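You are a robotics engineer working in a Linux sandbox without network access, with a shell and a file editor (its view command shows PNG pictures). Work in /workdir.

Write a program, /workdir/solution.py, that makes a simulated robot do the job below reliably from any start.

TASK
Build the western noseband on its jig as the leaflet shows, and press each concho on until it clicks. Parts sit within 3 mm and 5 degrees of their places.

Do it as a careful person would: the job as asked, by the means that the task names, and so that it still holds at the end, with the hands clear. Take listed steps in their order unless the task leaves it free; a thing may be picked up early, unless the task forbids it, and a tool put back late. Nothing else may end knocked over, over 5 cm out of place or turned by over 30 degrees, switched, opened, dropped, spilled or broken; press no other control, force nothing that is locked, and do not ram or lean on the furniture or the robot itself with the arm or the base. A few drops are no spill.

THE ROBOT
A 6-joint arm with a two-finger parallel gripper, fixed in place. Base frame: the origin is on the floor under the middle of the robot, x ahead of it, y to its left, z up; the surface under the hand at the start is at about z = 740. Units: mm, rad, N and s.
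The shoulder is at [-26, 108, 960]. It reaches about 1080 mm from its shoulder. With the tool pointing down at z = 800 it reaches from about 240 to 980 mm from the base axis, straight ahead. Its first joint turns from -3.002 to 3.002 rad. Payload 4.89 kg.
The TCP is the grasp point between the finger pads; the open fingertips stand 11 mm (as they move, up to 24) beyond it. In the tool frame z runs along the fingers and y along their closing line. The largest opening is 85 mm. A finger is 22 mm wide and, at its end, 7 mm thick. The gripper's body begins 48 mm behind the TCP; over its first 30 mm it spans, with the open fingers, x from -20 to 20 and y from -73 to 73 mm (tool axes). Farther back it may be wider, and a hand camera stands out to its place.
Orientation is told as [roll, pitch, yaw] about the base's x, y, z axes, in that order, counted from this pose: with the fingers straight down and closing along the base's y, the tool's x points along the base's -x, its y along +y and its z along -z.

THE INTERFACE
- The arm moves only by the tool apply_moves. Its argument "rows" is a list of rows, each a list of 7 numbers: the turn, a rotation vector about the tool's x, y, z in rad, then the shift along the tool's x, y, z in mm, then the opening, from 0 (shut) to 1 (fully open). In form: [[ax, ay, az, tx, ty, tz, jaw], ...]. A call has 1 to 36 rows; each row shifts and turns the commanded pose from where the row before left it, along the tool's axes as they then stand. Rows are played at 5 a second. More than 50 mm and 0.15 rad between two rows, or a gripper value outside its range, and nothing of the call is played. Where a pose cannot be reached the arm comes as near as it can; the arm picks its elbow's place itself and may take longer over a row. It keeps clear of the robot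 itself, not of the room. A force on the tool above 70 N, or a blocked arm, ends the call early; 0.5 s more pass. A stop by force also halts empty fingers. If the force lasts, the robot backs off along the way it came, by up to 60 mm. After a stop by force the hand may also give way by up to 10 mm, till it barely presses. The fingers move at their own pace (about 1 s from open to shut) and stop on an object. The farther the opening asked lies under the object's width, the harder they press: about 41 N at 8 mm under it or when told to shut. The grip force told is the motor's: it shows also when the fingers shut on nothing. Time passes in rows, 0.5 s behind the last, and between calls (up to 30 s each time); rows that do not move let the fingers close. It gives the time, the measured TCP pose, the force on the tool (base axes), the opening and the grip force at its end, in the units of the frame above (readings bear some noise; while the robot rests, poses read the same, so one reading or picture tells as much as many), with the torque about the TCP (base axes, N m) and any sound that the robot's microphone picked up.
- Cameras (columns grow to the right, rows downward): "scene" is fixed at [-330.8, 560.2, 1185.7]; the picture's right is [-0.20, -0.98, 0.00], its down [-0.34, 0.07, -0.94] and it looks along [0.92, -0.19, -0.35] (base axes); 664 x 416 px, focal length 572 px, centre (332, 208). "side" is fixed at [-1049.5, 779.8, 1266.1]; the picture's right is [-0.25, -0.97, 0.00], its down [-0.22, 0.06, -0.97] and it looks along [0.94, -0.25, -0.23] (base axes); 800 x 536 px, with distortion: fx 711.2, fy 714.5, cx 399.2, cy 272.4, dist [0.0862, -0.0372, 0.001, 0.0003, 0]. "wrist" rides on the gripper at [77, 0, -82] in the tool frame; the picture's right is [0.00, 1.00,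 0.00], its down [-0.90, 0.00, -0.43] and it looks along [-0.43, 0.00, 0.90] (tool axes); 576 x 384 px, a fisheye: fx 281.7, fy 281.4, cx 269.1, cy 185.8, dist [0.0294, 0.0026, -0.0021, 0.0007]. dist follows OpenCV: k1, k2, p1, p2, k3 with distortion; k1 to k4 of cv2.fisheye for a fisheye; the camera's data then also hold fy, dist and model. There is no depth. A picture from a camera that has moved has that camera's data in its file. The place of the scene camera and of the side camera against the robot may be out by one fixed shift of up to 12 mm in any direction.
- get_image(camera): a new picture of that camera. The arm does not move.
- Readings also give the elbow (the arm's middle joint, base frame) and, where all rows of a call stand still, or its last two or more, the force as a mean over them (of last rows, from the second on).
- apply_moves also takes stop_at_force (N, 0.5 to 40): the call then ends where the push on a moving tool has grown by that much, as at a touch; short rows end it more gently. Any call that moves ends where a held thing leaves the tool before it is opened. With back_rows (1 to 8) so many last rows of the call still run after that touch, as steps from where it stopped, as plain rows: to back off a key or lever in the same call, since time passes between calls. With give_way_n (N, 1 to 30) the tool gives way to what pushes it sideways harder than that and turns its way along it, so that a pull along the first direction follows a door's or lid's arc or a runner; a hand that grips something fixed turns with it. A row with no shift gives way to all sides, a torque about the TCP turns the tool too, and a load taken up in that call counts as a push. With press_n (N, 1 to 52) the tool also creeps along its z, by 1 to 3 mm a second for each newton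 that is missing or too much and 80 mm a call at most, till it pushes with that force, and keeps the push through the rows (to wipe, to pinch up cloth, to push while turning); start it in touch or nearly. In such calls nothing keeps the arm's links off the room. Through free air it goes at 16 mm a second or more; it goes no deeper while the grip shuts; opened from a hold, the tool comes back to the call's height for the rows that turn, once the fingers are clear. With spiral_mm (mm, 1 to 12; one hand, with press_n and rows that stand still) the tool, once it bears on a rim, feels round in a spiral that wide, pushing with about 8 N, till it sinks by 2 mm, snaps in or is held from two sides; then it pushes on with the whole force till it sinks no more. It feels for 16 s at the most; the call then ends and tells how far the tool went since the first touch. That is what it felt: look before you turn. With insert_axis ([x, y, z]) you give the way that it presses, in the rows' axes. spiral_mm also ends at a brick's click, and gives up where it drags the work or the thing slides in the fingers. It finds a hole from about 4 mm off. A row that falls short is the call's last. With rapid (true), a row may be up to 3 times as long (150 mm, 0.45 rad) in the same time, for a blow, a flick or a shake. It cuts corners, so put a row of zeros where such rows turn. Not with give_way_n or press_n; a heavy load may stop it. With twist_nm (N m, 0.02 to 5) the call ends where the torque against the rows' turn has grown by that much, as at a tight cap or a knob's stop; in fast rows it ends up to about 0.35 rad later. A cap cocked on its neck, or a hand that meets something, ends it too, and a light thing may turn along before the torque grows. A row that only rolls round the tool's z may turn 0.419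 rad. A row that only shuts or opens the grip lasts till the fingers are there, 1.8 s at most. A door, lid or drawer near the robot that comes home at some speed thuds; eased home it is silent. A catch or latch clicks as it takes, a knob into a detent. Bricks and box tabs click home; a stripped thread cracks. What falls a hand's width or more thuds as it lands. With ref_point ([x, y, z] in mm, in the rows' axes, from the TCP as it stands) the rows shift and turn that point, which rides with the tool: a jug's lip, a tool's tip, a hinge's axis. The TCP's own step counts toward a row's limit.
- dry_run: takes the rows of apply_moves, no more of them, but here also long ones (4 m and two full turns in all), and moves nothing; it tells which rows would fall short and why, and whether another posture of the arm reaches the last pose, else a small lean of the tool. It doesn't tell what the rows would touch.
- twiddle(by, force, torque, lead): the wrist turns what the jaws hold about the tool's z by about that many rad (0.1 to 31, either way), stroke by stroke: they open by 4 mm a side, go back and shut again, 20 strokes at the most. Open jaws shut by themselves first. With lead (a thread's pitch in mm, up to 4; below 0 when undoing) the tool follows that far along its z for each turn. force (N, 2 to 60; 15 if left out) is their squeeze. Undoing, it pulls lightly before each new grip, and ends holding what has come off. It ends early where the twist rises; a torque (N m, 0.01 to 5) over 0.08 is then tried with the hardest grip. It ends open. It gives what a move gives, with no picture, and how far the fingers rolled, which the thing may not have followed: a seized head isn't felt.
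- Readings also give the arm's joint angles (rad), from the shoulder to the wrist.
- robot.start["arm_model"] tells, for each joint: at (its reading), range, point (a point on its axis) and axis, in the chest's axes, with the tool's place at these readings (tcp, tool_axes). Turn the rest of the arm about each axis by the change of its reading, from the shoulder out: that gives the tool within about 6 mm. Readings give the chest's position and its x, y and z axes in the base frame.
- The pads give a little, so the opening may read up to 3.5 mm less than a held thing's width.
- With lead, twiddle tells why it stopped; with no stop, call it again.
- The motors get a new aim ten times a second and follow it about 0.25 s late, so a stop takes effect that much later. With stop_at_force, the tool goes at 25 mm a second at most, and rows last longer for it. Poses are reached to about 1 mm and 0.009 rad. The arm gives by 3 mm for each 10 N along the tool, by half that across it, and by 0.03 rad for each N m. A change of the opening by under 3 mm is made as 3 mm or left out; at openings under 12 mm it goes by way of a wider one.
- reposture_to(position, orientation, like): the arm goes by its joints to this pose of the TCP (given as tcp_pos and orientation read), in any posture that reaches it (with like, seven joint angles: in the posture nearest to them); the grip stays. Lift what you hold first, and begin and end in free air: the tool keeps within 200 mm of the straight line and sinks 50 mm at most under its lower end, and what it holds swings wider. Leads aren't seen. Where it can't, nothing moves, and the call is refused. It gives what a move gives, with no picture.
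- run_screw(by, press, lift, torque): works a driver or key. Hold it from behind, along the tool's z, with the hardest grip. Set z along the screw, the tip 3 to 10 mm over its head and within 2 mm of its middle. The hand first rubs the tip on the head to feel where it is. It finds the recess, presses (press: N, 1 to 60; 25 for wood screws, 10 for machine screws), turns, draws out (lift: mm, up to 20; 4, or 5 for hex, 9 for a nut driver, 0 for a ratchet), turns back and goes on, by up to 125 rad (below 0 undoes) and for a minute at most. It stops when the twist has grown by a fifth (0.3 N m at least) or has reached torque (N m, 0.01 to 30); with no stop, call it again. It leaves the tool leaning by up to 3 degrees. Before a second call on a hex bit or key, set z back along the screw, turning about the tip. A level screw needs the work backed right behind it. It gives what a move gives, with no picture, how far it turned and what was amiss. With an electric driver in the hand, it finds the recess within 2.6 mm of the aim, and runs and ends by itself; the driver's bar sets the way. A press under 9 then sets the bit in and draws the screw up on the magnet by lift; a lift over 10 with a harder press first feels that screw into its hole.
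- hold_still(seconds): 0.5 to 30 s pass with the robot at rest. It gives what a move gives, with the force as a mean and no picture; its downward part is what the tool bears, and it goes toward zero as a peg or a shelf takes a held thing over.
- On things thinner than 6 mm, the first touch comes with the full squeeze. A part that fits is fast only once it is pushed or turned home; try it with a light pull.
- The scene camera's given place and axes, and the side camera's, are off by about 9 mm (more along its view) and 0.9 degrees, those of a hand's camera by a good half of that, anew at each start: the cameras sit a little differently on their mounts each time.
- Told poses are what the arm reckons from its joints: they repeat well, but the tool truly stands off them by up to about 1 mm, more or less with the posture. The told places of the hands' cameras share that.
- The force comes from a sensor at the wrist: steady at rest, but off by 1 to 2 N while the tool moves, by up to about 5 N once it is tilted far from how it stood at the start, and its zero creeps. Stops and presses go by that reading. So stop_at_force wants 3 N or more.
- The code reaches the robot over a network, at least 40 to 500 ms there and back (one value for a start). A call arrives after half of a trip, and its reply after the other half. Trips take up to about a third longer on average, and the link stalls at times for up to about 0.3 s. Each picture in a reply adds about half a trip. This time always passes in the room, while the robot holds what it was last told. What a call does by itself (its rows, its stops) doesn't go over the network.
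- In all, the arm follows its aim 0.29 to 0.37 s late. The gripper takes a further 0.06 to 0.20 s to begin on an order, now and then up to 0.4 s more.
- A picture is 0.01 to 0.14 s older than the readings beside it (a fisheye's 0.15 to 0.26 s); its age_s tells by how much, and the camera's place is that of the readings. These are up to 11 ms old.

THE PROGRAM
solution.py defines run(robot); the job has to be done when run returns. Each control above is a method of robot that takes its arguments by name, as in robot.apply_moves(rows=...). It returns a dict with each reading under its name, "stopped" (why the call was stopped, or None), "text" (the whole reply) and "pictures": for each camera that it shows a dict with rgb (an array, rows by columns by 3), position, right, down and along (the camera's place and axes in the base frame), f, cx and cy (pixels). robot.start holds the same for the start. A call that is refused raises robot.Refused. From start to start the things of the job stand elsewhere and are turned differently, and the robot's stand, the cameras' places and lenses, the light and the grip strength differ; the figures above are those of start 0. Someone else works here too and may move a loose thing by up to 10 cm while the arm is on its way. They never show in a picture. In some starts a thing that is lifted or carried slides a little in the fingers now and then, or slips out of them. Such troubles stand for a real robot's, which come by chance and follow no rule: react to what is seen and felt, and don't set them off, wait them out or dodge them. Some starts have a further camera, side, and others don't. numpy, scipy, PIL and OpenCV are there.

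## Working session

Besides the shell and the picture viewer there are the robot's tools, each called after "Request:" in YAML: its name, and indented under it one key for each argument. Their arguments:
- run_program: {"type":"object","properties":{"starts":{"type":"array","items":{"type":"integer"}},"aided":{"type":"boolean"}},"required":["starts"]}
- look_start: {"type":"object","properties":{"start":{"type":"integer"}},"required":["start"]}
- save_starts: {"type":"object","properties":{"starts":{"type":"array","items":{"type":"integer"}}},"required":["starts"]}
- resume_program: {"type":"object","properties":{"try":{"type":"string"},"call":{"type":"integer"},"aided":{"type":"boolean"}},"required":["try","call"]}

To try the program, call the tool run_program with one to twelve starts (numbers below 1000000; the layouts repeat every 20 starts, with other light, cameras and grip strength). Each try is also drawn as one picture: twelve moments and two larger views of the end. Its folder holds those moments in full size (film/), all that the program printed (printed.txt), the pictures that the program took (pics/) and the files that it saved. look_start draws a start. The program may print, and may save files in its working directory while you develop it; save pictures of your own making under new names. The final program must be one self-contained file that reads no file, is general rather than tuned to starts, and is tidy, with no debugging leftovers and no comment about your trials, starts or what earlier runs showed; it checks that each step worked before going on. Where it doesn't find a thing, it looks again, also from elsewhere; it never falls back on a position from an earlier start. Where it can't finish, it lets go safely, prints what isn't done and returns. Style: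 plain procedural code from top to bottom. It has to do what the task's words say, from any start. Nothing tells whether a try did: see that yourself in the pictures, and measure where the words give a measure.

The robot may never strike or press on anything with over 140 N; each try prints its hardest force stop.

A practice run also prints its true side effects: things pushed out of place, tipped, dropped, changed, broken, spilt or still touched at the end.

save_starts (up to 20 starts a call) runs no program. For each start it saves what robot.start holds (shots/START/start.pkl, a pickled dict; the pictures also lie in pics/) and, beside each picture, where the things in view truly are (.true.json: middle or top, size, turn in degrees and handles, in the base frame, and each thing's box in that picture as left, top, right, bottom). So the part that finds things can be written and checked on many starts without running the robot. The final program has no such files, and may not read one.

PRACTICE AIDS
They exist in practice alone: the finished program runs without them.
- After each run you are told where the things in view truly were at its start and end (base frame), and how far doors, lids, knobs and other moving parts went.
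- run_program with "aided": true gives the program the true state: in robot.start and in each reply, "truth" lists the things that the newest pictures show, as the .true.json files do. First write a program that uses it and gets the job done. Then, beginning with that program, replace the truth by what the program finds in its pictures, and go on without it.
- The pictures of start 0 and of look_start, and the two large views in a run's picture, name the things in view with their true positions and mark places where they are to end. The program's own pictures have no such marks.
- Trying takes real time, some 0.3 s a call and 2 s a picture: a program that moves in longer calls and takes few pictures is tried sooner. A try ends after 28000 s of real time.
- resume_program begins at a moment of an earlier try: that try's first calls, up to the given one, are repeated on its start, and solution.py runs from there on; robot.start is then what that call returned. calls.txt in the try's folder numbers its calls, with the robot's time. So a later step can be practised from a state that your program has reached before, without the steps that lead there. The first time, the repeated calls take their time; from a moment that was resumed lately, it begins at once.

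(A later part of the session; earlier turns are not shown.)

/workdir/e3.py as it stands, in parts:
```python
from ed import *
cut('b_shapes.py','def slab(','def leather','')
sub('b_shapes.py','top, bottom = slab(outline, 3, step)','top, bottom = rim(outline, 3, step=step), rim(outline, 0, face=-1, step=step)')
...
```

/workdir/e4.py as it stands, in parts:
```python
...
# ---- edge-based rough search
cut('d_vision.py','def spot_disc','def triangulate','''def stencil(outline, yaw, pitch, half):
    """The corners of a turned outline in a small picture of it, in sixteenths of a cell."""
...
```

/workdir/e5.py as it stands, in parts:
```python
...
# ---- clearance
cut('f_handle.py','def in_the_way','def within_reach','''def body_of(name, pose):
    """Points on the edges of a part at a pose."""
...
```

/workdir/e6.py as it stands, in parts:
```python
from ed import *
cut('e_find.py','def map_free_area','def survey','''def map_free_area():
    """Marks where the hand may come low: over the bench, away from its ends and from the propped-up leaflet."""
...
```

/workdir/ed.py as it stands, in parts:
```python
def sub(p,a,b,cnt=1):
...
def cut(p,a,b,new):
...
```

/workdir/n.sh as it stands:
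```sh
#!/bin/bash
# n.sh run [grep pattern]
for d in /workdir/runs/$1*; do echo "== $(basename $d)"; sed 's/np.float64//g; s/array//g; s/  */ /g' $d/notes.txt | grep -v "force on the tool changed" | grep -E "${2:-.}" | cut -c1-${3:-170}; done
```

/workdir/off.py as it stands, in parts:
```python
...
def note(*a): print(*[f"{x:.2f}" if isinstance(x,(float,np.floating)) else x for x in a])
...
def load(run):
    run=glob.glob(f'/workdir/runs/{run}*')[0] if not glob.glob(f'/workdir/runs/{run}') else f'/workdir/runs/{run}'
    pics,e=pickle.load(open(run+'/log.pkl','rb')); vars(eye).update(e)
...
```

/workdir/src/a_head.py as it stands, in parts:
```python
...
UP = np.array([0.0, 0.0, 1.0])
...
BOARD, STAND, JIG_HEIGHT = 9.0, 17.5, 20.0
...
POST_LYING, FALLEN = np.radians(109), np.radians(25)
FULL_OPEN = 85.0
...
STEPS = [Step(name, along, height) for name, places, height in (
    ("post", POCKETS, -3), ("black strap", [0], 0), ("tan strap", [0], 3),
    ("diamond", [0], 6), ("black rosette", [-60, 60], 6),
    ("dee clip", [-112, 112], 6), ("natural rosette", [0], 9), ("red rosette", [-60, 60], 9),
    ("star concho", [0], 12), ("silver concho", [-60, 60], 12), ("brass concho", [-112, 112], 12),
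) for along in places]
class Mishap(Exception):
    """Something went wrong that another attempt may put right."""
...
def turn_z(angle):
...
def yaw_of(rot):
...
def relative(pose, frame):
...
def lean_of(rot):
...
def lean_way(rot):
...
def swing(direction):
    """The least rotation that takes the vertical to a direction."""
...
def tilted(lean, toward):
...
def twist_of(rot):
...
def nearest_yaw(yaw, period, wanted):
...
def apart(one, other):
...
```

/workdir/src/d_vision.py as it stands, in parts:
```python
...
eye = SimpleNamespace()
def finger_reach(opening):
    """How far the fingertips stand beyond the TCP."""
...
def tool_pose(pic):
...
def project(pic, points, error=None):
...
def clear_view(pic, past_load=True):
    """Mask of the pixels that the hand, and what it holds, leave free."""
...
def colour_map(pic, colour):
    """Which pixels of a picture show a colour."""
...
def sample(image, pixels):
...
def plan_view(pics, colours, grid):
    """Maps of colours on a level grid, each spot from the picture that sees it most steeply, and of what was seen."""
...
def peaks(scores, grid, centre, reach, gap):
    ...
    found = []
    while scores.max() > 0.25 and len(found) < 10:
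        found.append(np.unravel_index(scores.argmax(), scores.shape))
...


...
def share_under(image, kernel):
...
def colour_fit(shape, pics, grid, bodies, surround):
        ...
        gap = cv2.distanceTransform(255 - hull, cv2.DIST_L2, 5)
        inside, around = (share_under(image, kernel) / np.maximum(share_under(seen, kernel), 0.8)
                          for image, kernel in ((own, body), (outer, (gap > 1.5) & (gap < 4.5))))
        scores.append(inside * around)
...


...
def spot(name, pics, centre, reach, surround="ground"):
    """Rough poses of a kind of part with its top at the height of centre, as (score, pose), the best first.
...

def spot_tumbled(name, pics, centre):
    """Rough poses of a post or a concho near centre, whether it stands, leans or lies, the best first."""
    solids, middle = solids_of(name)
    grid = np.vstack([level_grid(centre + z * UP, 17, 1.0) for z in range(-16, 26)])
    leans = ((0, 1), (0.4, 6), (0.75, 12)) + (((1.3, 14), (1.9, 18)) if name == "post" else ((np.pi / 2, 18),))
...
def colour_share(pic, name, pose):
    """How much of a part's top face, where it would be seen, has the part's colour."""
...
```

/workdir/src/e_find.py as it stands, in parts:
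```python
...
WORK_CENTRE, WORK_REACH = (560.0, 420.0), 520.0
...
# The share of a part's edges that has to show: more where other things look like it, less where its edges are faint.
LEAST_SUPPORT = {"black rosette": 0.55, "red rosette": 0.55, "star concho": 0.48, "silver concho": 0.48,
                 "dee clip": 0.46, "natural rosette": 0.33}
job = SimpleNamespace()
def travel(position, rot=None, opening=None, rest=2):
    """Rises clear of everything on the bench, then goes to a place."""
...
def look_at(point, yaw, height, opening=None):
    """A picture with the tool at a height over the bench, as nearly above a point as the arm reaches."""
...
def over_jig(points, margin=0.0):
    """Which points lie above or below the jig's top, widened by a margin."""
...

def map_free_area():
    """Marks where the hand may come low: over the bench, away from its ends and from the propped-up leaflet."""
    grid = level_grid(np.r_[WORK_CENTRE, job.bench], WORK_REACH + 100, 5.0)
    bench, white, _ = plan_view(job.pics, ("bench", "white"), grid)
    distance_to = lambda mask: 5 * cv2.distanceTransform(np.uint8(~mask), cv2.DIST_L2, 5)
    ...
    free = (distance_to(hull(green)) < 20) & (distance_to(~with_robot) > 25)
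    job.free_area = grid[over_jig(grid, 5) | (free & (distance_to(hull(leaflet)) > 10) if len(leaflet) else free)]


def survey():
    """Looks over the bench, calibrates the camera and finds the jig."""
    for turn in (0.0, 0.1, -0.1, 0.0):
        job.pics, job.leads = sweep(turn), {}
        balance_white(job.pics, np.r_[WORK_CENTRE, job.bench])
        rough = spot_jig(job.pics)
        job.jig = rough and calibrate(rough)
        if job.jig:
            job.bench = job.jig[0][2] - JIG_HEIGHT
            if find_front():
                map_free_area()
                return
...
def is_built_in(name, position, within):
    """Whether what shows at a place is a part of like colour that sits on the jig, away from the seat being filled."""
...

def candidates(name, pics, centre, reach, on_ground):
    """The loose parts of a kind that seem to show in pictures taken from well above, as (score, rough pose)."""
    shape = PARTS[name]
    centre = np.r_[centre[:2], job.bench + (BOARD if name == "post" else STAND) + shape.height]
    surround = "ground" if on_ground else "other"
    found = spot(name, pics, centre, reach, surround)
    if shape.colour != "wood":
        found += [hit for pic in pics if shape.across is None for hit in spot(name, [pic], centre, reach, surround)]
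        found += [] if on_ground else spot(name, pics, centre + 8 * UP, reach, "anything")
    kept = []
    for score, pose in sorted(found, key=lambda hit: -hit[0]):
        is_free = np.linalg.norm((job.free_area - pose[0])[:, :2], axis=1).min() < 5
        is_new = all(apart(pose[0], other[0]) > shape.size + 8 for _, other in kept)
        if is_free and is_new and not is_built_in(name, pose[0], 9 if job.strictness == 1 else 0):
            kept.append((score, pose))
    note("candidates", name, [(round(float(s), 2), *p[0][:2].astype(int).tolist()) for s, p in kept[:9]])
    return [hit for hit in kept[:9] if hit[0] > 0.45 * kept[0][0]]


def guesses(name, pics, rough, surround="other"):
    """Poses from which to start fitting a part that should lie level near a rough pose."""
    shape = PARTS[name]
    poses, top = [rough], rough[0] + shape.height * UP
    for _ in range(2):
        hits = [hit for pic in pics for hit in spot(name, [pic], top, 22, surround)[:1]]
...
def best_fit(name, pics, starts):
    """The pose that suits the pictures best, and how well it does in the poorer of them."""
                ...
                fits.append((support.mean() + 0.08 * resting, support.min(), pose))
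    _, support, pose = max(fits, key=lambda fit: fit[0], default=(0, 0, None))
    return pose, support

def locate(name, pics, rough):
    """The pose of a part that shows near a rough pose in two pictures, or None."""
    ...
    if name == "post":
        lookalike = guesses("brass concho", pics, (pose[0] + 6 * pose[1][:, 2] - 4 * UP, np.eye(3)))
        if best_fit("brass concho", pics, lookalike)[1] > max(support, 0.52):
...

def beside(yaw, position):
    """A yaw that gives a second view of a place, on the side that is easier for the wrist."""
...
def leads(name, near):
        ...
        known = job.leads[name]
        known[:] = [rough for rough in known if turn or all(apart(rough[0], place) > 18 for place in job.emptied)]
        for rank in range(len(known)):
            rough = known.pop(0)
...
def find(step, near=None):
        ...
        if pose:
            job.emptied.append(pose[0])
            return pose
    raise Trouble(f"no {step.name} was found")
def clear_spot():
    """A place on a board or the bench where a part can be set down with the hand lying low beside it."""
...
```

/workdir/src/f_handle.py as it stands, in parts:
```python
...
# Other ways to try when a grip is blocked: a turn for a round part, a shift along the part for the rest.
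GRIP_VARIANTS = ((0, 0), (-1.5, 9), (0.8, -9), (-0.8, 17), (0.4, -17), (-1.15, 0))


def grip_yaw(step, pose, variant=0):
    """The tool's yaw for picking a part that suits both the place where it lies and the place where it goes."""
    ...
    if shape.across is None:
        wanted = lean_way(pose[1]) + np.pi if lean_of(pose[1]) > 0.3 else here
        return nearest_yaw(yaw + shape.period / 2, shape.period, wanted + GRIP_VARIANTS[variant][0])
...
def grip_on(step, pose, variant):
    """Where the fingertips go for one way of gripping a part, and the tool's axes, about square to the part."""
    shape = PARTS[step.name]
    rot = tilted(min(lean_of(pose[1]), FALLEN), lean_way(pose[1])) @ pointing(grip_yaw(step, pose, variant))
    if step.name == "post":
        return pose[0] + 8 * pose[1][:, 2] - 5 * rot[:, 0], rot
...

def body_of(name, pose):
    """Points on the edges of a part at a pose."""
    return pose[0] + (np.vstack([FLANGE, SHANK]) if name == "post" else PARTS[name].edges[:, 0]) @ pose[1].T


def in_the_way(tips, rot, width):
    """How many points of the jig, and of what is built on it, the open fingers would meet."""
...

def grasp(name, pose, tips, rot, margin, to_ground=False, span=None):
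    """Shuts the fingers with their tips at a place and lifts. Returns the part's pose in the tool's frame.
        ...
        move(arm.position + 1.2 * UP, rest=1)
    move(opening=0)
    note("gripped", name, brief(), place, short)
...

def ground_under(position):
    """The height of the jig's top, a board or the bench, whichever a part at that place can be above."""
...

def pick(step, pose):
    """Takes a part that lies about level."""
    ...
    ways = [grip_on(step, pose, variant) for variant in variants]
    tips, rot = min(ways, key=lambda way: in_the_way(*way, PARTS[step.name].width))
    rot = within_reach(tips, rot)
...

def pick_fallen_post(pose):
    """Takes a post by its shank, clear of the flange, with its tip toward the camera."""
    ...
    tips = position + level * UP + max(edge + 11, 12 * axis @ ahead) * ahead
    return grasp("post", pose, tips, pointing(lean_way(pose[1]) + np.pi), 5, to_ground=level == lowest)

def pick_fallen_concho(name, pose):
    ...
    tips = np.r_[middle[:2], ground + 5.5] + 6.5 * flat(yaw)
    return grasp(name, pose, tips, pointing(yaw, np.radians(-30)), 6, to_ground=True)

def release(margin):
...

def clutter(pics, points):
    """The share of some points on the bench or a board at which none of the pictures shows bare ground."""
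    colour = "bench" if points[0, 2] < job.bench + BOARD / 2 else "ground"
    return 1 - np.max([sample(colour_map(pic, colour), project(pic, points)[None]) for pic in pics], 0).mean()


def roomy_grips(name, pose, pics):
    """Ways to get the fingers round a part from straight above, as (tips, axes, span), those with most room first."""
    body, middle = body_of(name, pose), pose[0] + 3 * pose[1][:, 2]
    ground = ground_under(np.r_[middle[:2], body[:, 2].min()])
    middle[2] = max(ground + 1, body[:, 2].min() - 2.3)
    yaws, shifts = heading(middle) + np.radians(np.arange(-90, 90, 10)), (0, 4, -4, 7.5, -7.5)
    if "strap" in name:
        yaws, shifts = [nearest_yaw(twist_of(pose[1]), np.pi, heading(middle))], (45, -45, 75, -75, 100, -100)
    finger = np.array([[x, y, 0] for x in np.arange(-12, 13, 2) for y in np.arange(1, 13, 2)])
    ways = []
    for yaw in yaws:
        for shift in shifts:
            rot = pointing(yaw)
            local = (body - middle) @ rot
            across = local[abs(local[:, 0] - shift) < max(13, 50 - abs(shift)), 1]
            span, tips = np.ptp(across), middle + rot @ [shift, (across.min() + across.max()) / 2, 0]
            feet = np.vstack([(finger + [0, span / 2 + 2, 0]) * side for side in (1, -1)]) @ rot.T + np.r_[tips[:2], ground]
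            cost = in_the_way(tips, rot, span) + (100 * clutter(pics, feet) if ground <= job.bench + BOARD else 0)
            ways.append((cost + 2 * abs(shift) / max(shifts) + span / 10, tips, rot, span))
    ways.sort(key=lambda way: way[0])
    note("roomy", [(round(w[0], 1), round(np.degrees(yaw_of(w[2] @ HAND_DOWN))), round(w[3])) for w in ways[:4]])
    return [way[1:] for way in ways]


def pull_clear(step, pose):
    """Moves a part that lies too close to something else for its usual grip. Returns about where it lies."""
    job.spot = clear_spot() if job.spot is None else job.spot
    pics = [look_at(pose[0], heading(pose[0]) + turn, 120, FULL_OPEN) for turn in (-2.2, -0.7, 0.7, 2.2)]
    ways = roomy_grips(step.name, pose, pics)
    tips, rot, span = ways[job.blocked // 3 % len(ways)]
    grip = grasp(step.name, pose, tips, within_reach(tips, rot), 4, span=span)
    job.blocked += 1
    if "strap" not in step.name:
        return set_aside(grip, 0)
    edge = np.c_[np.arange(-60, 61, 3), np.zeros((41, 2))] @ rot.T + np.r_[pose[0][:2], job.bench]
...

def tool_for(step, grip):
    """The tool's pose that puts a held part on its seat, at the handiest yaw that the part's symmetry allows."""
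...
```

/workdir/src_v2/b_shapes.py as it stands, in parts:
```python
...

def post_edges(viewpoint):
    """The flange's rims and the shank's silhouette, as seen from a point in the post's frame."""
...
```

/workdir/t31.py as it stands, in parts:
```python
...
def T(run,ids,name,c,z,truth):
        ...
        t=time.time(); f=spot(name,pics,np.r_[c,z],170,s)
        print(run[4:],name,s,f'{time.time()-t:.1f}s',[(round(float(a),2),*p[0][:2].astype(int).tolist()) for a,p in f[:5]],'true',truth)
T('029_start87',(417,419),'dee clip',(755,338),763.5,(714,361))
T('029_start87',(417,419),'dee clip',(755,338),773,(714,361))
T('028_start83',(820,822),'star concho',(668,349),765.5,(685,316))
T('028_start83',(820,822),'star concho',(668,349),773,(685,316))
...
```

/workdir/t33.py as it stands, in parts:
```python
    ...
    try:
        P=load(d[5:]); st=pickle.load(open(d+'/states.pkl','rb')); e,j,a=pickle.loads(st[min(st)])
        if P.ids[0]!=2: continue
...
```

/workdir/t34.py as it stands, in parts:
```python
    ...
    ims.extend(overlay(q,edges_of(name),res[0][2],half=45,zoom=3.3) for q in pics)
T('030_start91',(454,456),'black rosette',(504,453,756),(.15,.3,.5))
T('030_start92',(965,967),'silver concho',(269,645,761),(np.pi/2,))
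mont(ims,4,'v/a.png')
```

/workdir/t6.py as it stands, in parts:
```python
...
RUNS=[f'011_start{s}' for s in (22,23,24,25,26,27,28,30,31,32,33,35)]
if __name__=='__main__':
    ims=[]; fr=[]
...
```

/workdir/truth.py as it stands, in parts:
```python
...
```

View /workdir/v/a.png

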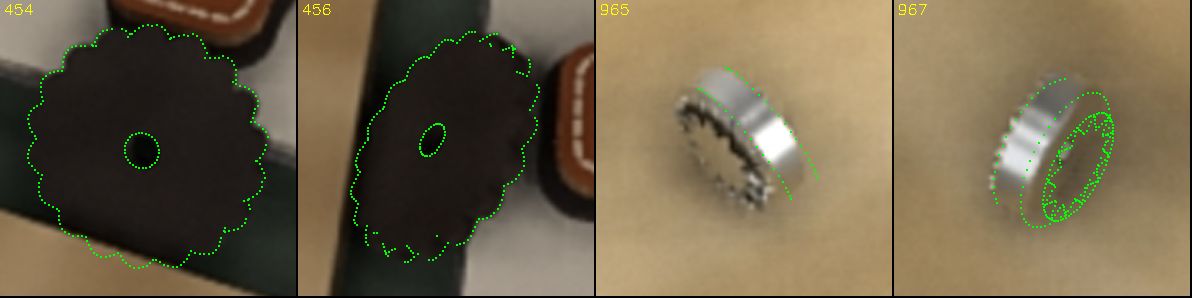

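```bash
cd /workdir; cat > e7.py <<'E'
from ed import *
# ---------- finding
sub('e_find.py','''    """Marks where the hand may come low: over the bench, away from its ends and from the propped-up leaflet."""''',
'''    """Marks the bare ground, and where the hand may come low: away from the bench's ends and from the leaflet."""''')
sub('e_find.py','bench, white, _ = plan_view(job.pics, ("bench", "white"), grid)','bench, ground, white, _ = plan_view(job.pics, ("bench", "ground", "white"), grid)')
sub('e_find.py','''if len(leaflet) else free)]
''','''if len(leaflet) else free)]
    job.bare_area = grid[cv2.blur(np.maximum(ground, over_jig(grid, 15)), (5, 5)) * ~over_jig(grid) > 0.9]


def lies_in(area, position):
    return np.linalg.norm((area - position)[:, :2], axis=1).min() < 5


def without_jig(pics):
    """The pictures with the jig's top masked, so that a grey part beside it stands out."""
    top = np.c_[np.linspace(JIG_TOP, np.roll(JIG_TOP, 1, 0), 6).reshape(-1, 2) * [1.01, 1.03], np.zeros(24)]
    in_tool = [relative(job.jig, tool_pose(pic)) for pic in pics]
    return [SimpleNamespace(**dict(vars(pic), load=[position + top @ rot.T])) for pic, (position, rot) in zip(pics, in_tool)]
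''')
sub('e_find.py','def map_free_area','def map_areas'); sub('e_find.py','map_free_area()','map_areas()')
cut('e_find.py','def candidates','def guesses','''def candidates(name, pics, centre, reach, on_ground):
    """The loose parts of a kind that seem to show in pictures taken from well above, as (score, rough pose).

    What has turned up on ground that was bare at first is likelier to be a part than one of their stands.
    """
    shape = PARTS[name]
    centre = np.r_[centre[:2], job.bench + (BOARD if name == "post" else STAND) + shape.height]
    masked = without_jig(pics) if shape.colour == "grey" else pics
    found = spot(name, masked, centre, reach)
    if shape.colour != "wood":
        found += [hit for pic in masked if shape.across is None for hit in spot(name, [pic], centre, reach)]
        found += [hit for surround in ("other", "anything") if not on_ground
                  for hit in spot(name, pics, centre + 8 * UP, reach, surround)]
        found = [(score * (1 + 0.7 * lies_in(job.bare_area, pose[0])), pose) for score, pose in found]
    kept = []
    for score, pose in sorted(found, key=lambda hit: -hit[0]):
        is_new = all(apart(pose[0], other[0]) > shape.size + 8 for _, other in kept)
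        if is_new and lies_in(job.free_area, pose[0]) and not is_built_in(name, pose[0], 9 if job.strictness == 1 else 0):
            kept.append((score, pose))
    note("candidates", name, [(round(float(s), 2), *p[0][:2].astype(int).tolist()) for s, p in kept[:9]])
    return [hit for hit in kept[:12] if hit[0] > 0.45 * min(1, kept[0][0])]


''')
cut('e_find.py','def locate','def beside','''def fit_any_way(name, pics, rough):
    """The best pose of a part near a rough pose, and its support. If it does not lie level, other ways are tried."""
    shape = PARTS[name]
    masked = without_jig(pics) if shape.colour == "grey" and not over_jig(rough[0], -8) else pics
    if name == "post":
        return best_fit(name, pics, [rough] + spot_tumbled(name, pics, rough))
    pose, support = best_fit(name, pics, guesses(name, masked, rough))
    if support < 0.5:
        pose, support = best_fit(name, pics, guesses(name, pics, pose, "anything") + guesses(name, pics, rough, "anything"))
    if support < 0.5 and "concho" in name:
        return best_fit(name, pics, [pose] + spot_tumbled(name, masked, rough))
    if support < 0.55 and max(colour_share(pic, name, pose) for pic in pics) > 0.3:
        top = guesses(name, masked, pose)[-1][0] + shape.height * UP
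        rots = [tilted(lean / max(1, shape.size / 45), toward) @ turn_z(twist_of(pose[1]))
                for lean, count in ((0.25, 6), (0.55, 8), (0.85, 10)) for toward in np.arange(count) * 2 * np.pi / count]
        return best_fit(name, pics, [pose] + [(top - shape.height * rot[:, 2], rot) for rot in rots])
    return pose, support


def locate(name, pics, rough):
    """The pose of a part that shows near a rough pose in two pictures, or None."""
    pose, support = fit_any_way(name, pics, rough)
    colour = max(colour_share(pic, name, pose) for pic in pics)
    note("examine", name, pose and (pose[0], round(np.degrees(twist_of(pose[1])), 1), round(np.degrees(lean_of(pose[1])), 1)), support, colour)
    strictness = 0.72 if lies_in(job.bare_area, pose[0]) and PARTS[name].colour in ("grey", "black") else job.strictness
    if support < strictness * LEAST_SUPPORT.get(name, 0.42) or colour < 0.4 * strictness or is_built_in(name, pose[0], 5):
        return None
    body = body_of(name, pose)
    if (body[:, 2] < job.bench - 4 + (JIG_HEIGHT - 2) * over_jig(body, -3)).any():
        return None
    if name == "post":
        lookalike = guesses("brass concho", pics, (pose[0] + 6 * pose[1][:, 2] - 4 * UP, np.eye(3)))
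        if best_fit("brass concho", pics, lookalike)[1] > max(support, 0.52):
            return None
    return pose


''')
sub('e_find.py',', key=lambda fit: fit[0], default=(0, 0, None))',', key=lambda fit: fit[0])')
sub('e_find.py','''        known[:] = [rough for rough in known if turn or all(apart(rough[0], place) > 18 for place in job.emptied)]
''','''        known.sort(key=lambda rough: any(apart(rough[0], place) < 18 for place in job.emptied))
''')
sub('e_find.py','''            job.emptied.append(pose[0])
''','''            job.emptied += [] if lies_in(job.bare_area, pose[0]) else [pose[0]]
''')
sub('d_vision.py','''def spot_tumbled(name, pics, centre):
    """Rough poses of a post or a concho near centre, whether it stands, leans or lies, the best first."""
    solids, middle = solids_of(name)
''','''def spot_tumbled(name, pics, near):
    """Rough poses of a post or a concho near a pose, whether it stands, leans or lies, the best first."""
    solids, middle = solids_of(name)
    centre = near[0] + middle * near[1][:, 2]
''')
sub('d_vision.py','''/ np.maximum(share_under(seen, kernel), 0.8)
                          for image, kernel in ((own, body), (outer, (gap > 1.5) & (gap < 4.5))))''','''/ np.maximum(share_under(seen, kernel), least)
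                          for image, kernel, least in ((own, body, 0.8), (outer, (gap > 1.5) & (gap < 4.5), 0.6)))''')
sub('d_vision.py','len(found) < 10','len(found) < 16')
cut('f_handle.py','def body_of','def in_the_way','')
sub('b_shapes.py','def post_edges','''def body_of(name, pose):
    """Points on the edges of a part at a pose."""
    return pose[0] + (np.vstack([FLANGE, SHANK]) if name == "post" else PARTS[name].edges[:, 0]) @ pose[1].T


def post_edges''')
# ---------- gripping
sub('f_handle.py','if lean_of(pose[1]) > 0.3 else here','if lean_of(pose[1]) > (0.3 if step.name == "post" else 0.14) else here')
sub('f_handle.py','''    shape = PARTS[step.name]
    rot = tilted(min(lean_of(pose[1]), FALLEN), lean_way(pose[1])) @ pointing(grip_yaw(step, pose, variant))
''','''    shape, facing = PARTS[step.name], turn_z(grip_yaw(step, pose, variant))
    lean = np.clip(pose[1][:, 2] @ facing[:, :2], -MOST_LEAN, MOST_LEAN)
    rot = facing @ swing(np.r_[lean, np.sqrt(1 - lean @ lean)]) @ HAND_DOWN
''')
sub('f_handle.py','(0.4, -17), (-1.15, 0))\n','''(0.4, -17), (-1.15, 0))
# How far the hand follows a leaning part, as the sines of its pitch and its roll.
MOST_LEAN = np.array([0.42, 0.27])
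''')
cut('f_handle.py','def grasp(','    move(opening=0)','''def grasp(name, pose, tips, rot, margin, deeper=0.0, slack=3.5, span=None):
    """Shuts the fingers with their tips at a place and lifts. Returns the part's pose in the tool's frame.

    The tips go so much deeper if nothing stops them, and may be stopped short by slack.
    With span, the part's extent between the fingers, any hold on it will do.
    """
    width, give = (span, span - 2.5) if span else (PARTS[name].width, 3.5)
    place = tips - finger_reach(width) * rot[:, 2]
    above = place - (18.5 + slack) * rot[:, 2]
    travel(np.r_[above[:2], max(above[2], job.bench + 70)], rot, width + 2 * margin, rest=0)
    if feel_down(above, 20, 4, 0) is not None:
        raise Mishap("something is in the way of the fingers")
    settle(above, 0.8, 1)
    short = feel_down(place - deeper * UP, 5, 4, deeper + slack)
    if short is None:
        settle(place - deeper * UP, 0.6, 2)
    elif short > deeper + slack:
        raise Mishap("something is in the way of the fingers")
    elif deeper:
        move(arm.position + 0.5 * UP, rest=1)
''')
cut('f_handle.py','def ground_under','def pick(','')
cut('f_handle.py','    tips, rot = min(ways, key=lambda way: in_the_way','def pick_fallen_post','''    tips, rot = min(ways, key=lambda way: in_the_way(*way, PARTS[step.name].width) + round(10 * abs(way[1][2, 1])))
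    rot = within_reach(tips, rot)
    if step.name == "post":
        tips[2] = max(tips[2], job.bench + BOARD + 1.5)
        return grasp(step.name, pose, tips, rot, 9)
    on_stand = lean_of(pose[1]) < 0.04 and abs(pose[0][2] - job.bench - STAND) < 3.5 and not over_jig(pose[0], 20)
    return grasp(step.name, pose, tips, rot, 7, deeper=0 if on_stand else 5 if "strap" in step.name else 2)


''')
sub('f_handle.py','5, to_ground=level == lowest)','5, deeper=4 * (level == lowest))')
sub('f_handle.py','6, to_ground=True)','6, deeper=4)')
cut('f_handle.py','def clutter','def tool_for','''def clutter(pics, points):
    """How much of the time the pictures show something other than bare ground at some points on the bench or a board."""
    colour = "bench" if points[0, 2] < job.bench + BOARD / 2 else "ground"
    bare, shown = np.array([[sample(image, project(pic, points)[None]) for image in (colour_map(pic, colour), clear_view(pic))]
                            for pic in pics]).swapaxes(0, 1)
    return 1 - (bare * shown).sum() / max(shown.sum(), 1)


def roomy_grips(name, pose, pics):
    """Ways to get the fingers round a part from straight above, as (tips, axes, slack, span), the roomiest first."""
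    body, middle = body_of(name, pose), pose[0] + 3 * pose[1][:, 2]
    lowest = body[:, 2].min() - job.bench
    ground = job.bench + (BOARD if lowest > BOARD - 2.5 else 0)
    middle[2] = max(ground, job.bench + lowest - 2.3)
    yaws, shifts = heading(middle) + np.radians(np.arange(-90, 90, 10)), (0, 4, -4, 7.5, -7.5)
    if "strap" in name:
        yaws, shifts = [nearest_yaw(twist_of(pose[1]), np.pi, heading(middle))], (45, -45, 75, -75, 100, -100, 122, -122)
    finger = np.array([[x, y, 0] for x in np.arange(-12, 13, 2) for y in np.arange(1, 13, 2)])
    ways = []
    for yaw in yaws:
        for shift in shifts:
            rot = pointing(yaw)
            along, across, depth = ((body - middle) @ rot).T
            near, between = abs(along - shift) < max(13, 50 - abs(shift)), abs(along - shift) < 11
            span, tips = np.ptp(across[near]), middle + rot @ [shift, (across[near].min() + across[near].max()) / 2, 0]
            feet = np.vstack([(finger + [0, span / 2 + 2, 0]) * side for side in (1, -1)]) @ rot.T + np.r_[tips[:2], ground]
            cost = in_the_way(tips, rot, span) + (40 * clutter(pics, feet) if lowest < JIG_HEIGHT - 3 else 0)
            slack = max(3.5, -depth[between].min(initial=0) - 5)
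            ways.append((cost + 2 * abs(shift) / max(shifts) + span / 20, tips, rot, slack, span))
    ways.sort(key=lambda way: way[0])
    note("roomy", [(round(w[0], 1), round(np.degrees(yaw_of(w[2] @ HAND_DOWN))), round(w[3]), round(w[4])) for w in ways[:4]])
    return [way[1:] for way in ways]


def pull_clear(step, pose):
    """Moves a part that lies too close to something else for its usual grip. Returns about where it lies."""
    pics = [look_at(pose[0], heading(pose[0]) + turn, 90 + PARTS[step.name].size, FULL_OPEN) for turn in (-2.2, -0.7, 0.7, 2.2)]
    ways = roomy_grips(step.name, pose, pics)
    tips, rot, slack, span = ways[job.blocked // 3 * (1 if "strap" in step.name else 5) % len(ways)]
    if "strap" not in step.name and job.spot is None:
        job.spot = clear_spot()
    grip = grasp(step.name, pose, tips, within_reach(tips, rot), 4, 3, slack, span)
    job.blocked += 1
    if "strap" not in step.name:
        return set_aside(grip, 0)
    edge = np.c_[np.arange(-60, 61, 3), np.zeros((41, 2))] @ rot.T + np.r_[pose[0][:2], job.bench]
    crowding = lambda side: clutter(pics, edge + 52 * side) + 2 * over_jig(edge + 52 * side).mean()
    away = 35 * min((rot[:, 1], -rot[:, 1]), key=crowding)
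    move(arm.position + away, step=7)
    feel_down(arm.position - 25 * UP, 5, 4, 25)
    release(4)
    return pose[0] + 0.7 * away, pose[1]


''')
E
python3 e7.py; ./build.sh xdrop.py; cat > t35.py <<'E'
from off import *
def setup(run,call):
    P=load(run); st=pickle.load(open(glob.glob(f'runs/{run}*')[0]+'/states.pkl','rb')); e,j,a=pickle.loads(st[max(k for k in st if k<=call)])
    vars(job).update(j); job.done=STEPS[:j['done']]; job.step=STEPS[j['done']]; arm.pivot=a['pivot']; job.strictness=1
    job.pics=[P[i] for i in P.ids[:8]]; map_areas(); return P
def L(run,ids,name,rough):
    P=setup(run,ids[0]); t=time.time(); r=locate(name,[P[i] for i in ids],(np.array(rough,float),np.eye(3))); print('  ->',r is not None,f'{time.time()-t:.1f}s')
if __name__=='__main__':
    L('030_start91',(454,456),'black rosette',(504,452,757.5))
    L('030_start92',(965,967),'silver concho',(268,646,749))
    L('028_start83',(763,765),'star concho',(725,364,757.5))
    P=setup('030_start93',1030); i=P.ids.index(1045); t=time.time()
    candidates('silver concho',[P[k] for k in P.ids[i-7:i+1]],WORK_CENTRE,WORK_REACH,True); print(time.time()-t)
    P=setup('030_start93',860); print(P.ids[P.ids.index(min(k for k in P.ids if k>852)):][:4])
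    candidates('silver concho',[P[k] for k in P.ids if k>857][:2],np.array([584,415,0.]),170,False)
    for n in ('post','star concho','silver concho','dee clip','black rosette','brass concho'):
        P=setup('030_start93',40); candidates(n,job.pics,WORK_CENTRE,WORK_REACH,True)
E
python3 t35.py
```

```text
built
examine black rosette (array([505.15, 453.26, 755.13]), np.float64(15.3), np.float64(45.0)) 0.56 1.00
  -> True 13.5s
examine silver concho (array([266.  , 646.53, 764.66]), np.float64(-31.5), np.float64(91.0)) 0.26 0.42
  -> False 8.5s
examine star concho (array([724.43, 362.51, 754.8 ]), np.float64(100.9), np.float64(0.0)) 0.22 0.57
  -> False 7.5s
candidates silver concho [(1.41, 379, 566), (1.4, 603, 329), (1.15, 643, 475), (1.13, 1048, 392), (1.02, 161, 829), (0.94, 342, 729), (0.93, 729, 308), (0.91, 424, 646), (0.9, 814, 219)]
8.607056617736816
[858, 860, 862, 864]
candidates silver concho [(0.78, 601, 349), (0.76, 644, 478), (0.75, 725, 308), (0.74, 643, 275), (0.53, 703, 451), (0.53, 464, 339), (0.53, 679, 479), (0.52, 632, 532), (0.49, 717, 436)]
candidates post [(0.95, 646, 70), (0.93, 233, 477), (0.93, 600, 210), (0.77, 149, 534), (0.7, 161, 618), (0.67, 193, 580), (0.64, 174, 510)]
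candidates star concho [(1.0, 255, 698), (1.0, 643, 269), (0.93, 580, 136), (0.88, 130, 807), (0.88, 450, 609), (0.87, 154, 822), (0.85, 1030, 393), (0.84, 788, 373), (0.82, 102, 778)]
candidates silver concho [(1.02, 1052, 387), (1.02, 161, 829), (0.97, 721, 80), (0.94, 656, 146), (0.94, 576, 141), (0.9, 255, 690), (0.86, 452, 609), (0.86, 521, 656), (0.86, 98, 772)]
candidates dee clip [(0.89, 291, 549), (0.85, 213, 627), (0.75, 652, 273), (0.69, 249, 700), (0.67, 457, 614), (0.65, 296, 775), (0.64, 463, 154), (0.62, 585, 138), (0.59, 195, 419)]
candidates black rosette [(0.8, 648, 271), (0.76, 450, 620), (0.73, 253, 698), (0.62, 305, 768), (0.52, 476, 136), (0.51, 338, 700), (0.47, 112, 508), (0.46, 185, 435), (0.42, 396, 708)]
candidates brass concho [(1.03, 159, 527), (0.9, 590, 216), (0.87, 201, 571), (0.86, 639, 75), (0.81, 170, 606), (0.81, 182, 502), (0.66, 230, 476)]
```

```bash
cd /workdir; ./n.sh 030_start93 "candid" 230 | head -14 | grep -v "strap\|diamond"; python3 - <<'E'
from truth import things
print([(t['name'][:12],*[int(x) for x in t['centre'][:2]]) for t in things(13) if 'post' not in t['name']])
E
./n.sh 030_start93 "DROP|slipped" 160 | tail -5
```

```text
== 030_start93
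[32] candidates post [(0.95, 646, 70), (0.93, 233, 477), (0.93, 600, 210), (0.77, 149, 534), (0.7, 161, 618), (0.67, 193, 580), (0.64, 174, 510)]
[49] candidates post [(0.8, 318, 561), (0.78, 233, 477), (0.75, 274, 527)]
[137] candidates post [(0.89, 598, 209), (0.68, 550, 377)]
[168] candidates post [(0.92, 233, 479), (0.84, 273, 529)]
[185] candidates post [(0.85, 598, 209), (0.41, 468, 321)]
[240] candidates post [(0.93, 597, 213), (0.86, 645, 68)]
[269] candidates post [(0.96, 600, 212), (0.94, 646, 72), (0.72, 273, 529)]
[282] candidates post [(0.82, 274, 528)]
[295] candidates post [(0.81, 274, 529)]
[('noseband jig', 543, 371), ('black backin', 377, 695), ('tan stitched', 778, 258), ('turquoise di', 715, 199), ('black rosett', 251, 699), ('black rosett', 648, 270), ('red rosette', 316, 634), ('red rosette', 782, 127), ('natural rose', 381, 569), ('dee clip', 224, 616), ('dee clip', 302, 538)]
[661] DROP natural rosette [530.47 387.02 807.41] [ -2.5 -20.2 47.16]
[749] DROP star concho [547.34 350.73 811.76] [12.63 16.84 51.51]
[855] DROP silver concho [584.44 415.19 809.7 ] [-59.78 0.04 49.45]
[890] PRINT silver concho: the part slipped out of the fingers
[890] MISHAP the part slipped out of the fingers
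```

```bash
cd /workdir && ls && wc -l src/*.py && cat final.sh build.sh && cat t35.py
```

```text
__pycache__
build.sh
cal0.pkl
cal1.py
cam.py
dev.py
devhead.py
ds.py
e1.py
e2.py
e3.py
e4.py
e5.py
e6.py
e7.py
ed.py
final.sh
lib0.py
lib1.py
mont.py
n.sh
off.py
pics
runs
shots
show.py
slips.py
solution.py
src
src_v1
src_v2
start0
stats.py
steps.py
sup.py
sup2.py
sw.py
t1.py
t10.py
t11.py
t12.py
t13.py
t14.py
t15.py
t16.py
t17.py
t18.py
t19.py
t2.py
t20.py
t21.py
t22.py
t23.py
t24.py
t25.py
t26.py
t27.py
t28.py
t29.py
t3.py
t30.py
t31.py
t32.py
t33.py
t34.py
t35.py
t4.py
t5.py
t6.py
t7.py
t8.py
t9.py
truth.py
v
x1.py
x2.py
x3.py
x4.py
x5.py
x6.json
x6.py
xdrop.py
xfull.py
xposts.py
  102 src/a_head.py
  135 src/b_shapes.py
  116 src/c_arm.py
  321 src/d_vision.py
  332 src/e_find.py
  309 src/f_handle.py
  107 src/g_job.py
 1422 total
#!/bin/bash
# builds the final solution.py from src only, without the dev notes
cd /workdir
cat src/*.py | grep -vE '^\s*(if .*: )?note\(' | python3 -c "import sys; print(sys.stdin.read().rstrip())" > ${1:-solution.py}
python3 -m py_compile ${1:-solution.py} && grep -nE 'note\(|brief\(|mark\(\)' ${1:-solution.py}; echo final built
#!/bin/bash
# usage: build.sh [experiment file]
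cd /workdir
cat src/*.py devhead.py $1 > solution.py && python3 -m py_compile solution.py && echo built
from off import *
def setup(run,call):
    P=load(run); st=pickle.load(open(glob.glob(f'runs/{run}*')[0]+'/states.pkl','rb')); e,j,a=pickle.loads(st[max(k for k in st if k<=call)])
    vars(job).update(j); job.done=STEPS[:j['done']]; job.step=STEPS[j['done']]; arm.pivot=a['pivot']; job.strictness=1
    job.pics=[P[i] for i in P.ids[:8]]; map_areas(); return P
def L(run,ids,name,rough):
    P=setup(run,ids[0]); t=time.time(); r=locate(name,[P[i] for i in ids],(np.array(rough,float),np.eye(3))); print('  ->',r is not None,f'{time.time()-t:.1f}s')
if __name__=='__main__':
    L('030_start91',(454,456),'black rosette',(504,452,757.5))
    L('030_start92',(965,967),'silver concho',(268,646,749))
    L('028_start83',(763,765),'star concho',(725,364,757.5))
    P=setup('030_start93',1030); i=P.ids.index(1045); t=time.time()
    candidates('silver concho',[P[k] for k in P.ids[i-7:i+1]],WORK_CENTRE,WORK_REACH,True); print(time.time()-t)
    P=setup('030_start93',860); print(P.ids[P.ids.index(min(k for k in P.ids if k>852)):][:4])
    candidates('silver concho',[P[k] for k in P.ids if k>857][:2],np.array([584,415,0.]),170,False)
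    for n in ('post','star concho','silver concho','dee clip','black rosette','brass concho'):
        P=setup('030_start93',40); candidates(n,job.pics,WORK_CENTRE,WORK_REACH,True)
```

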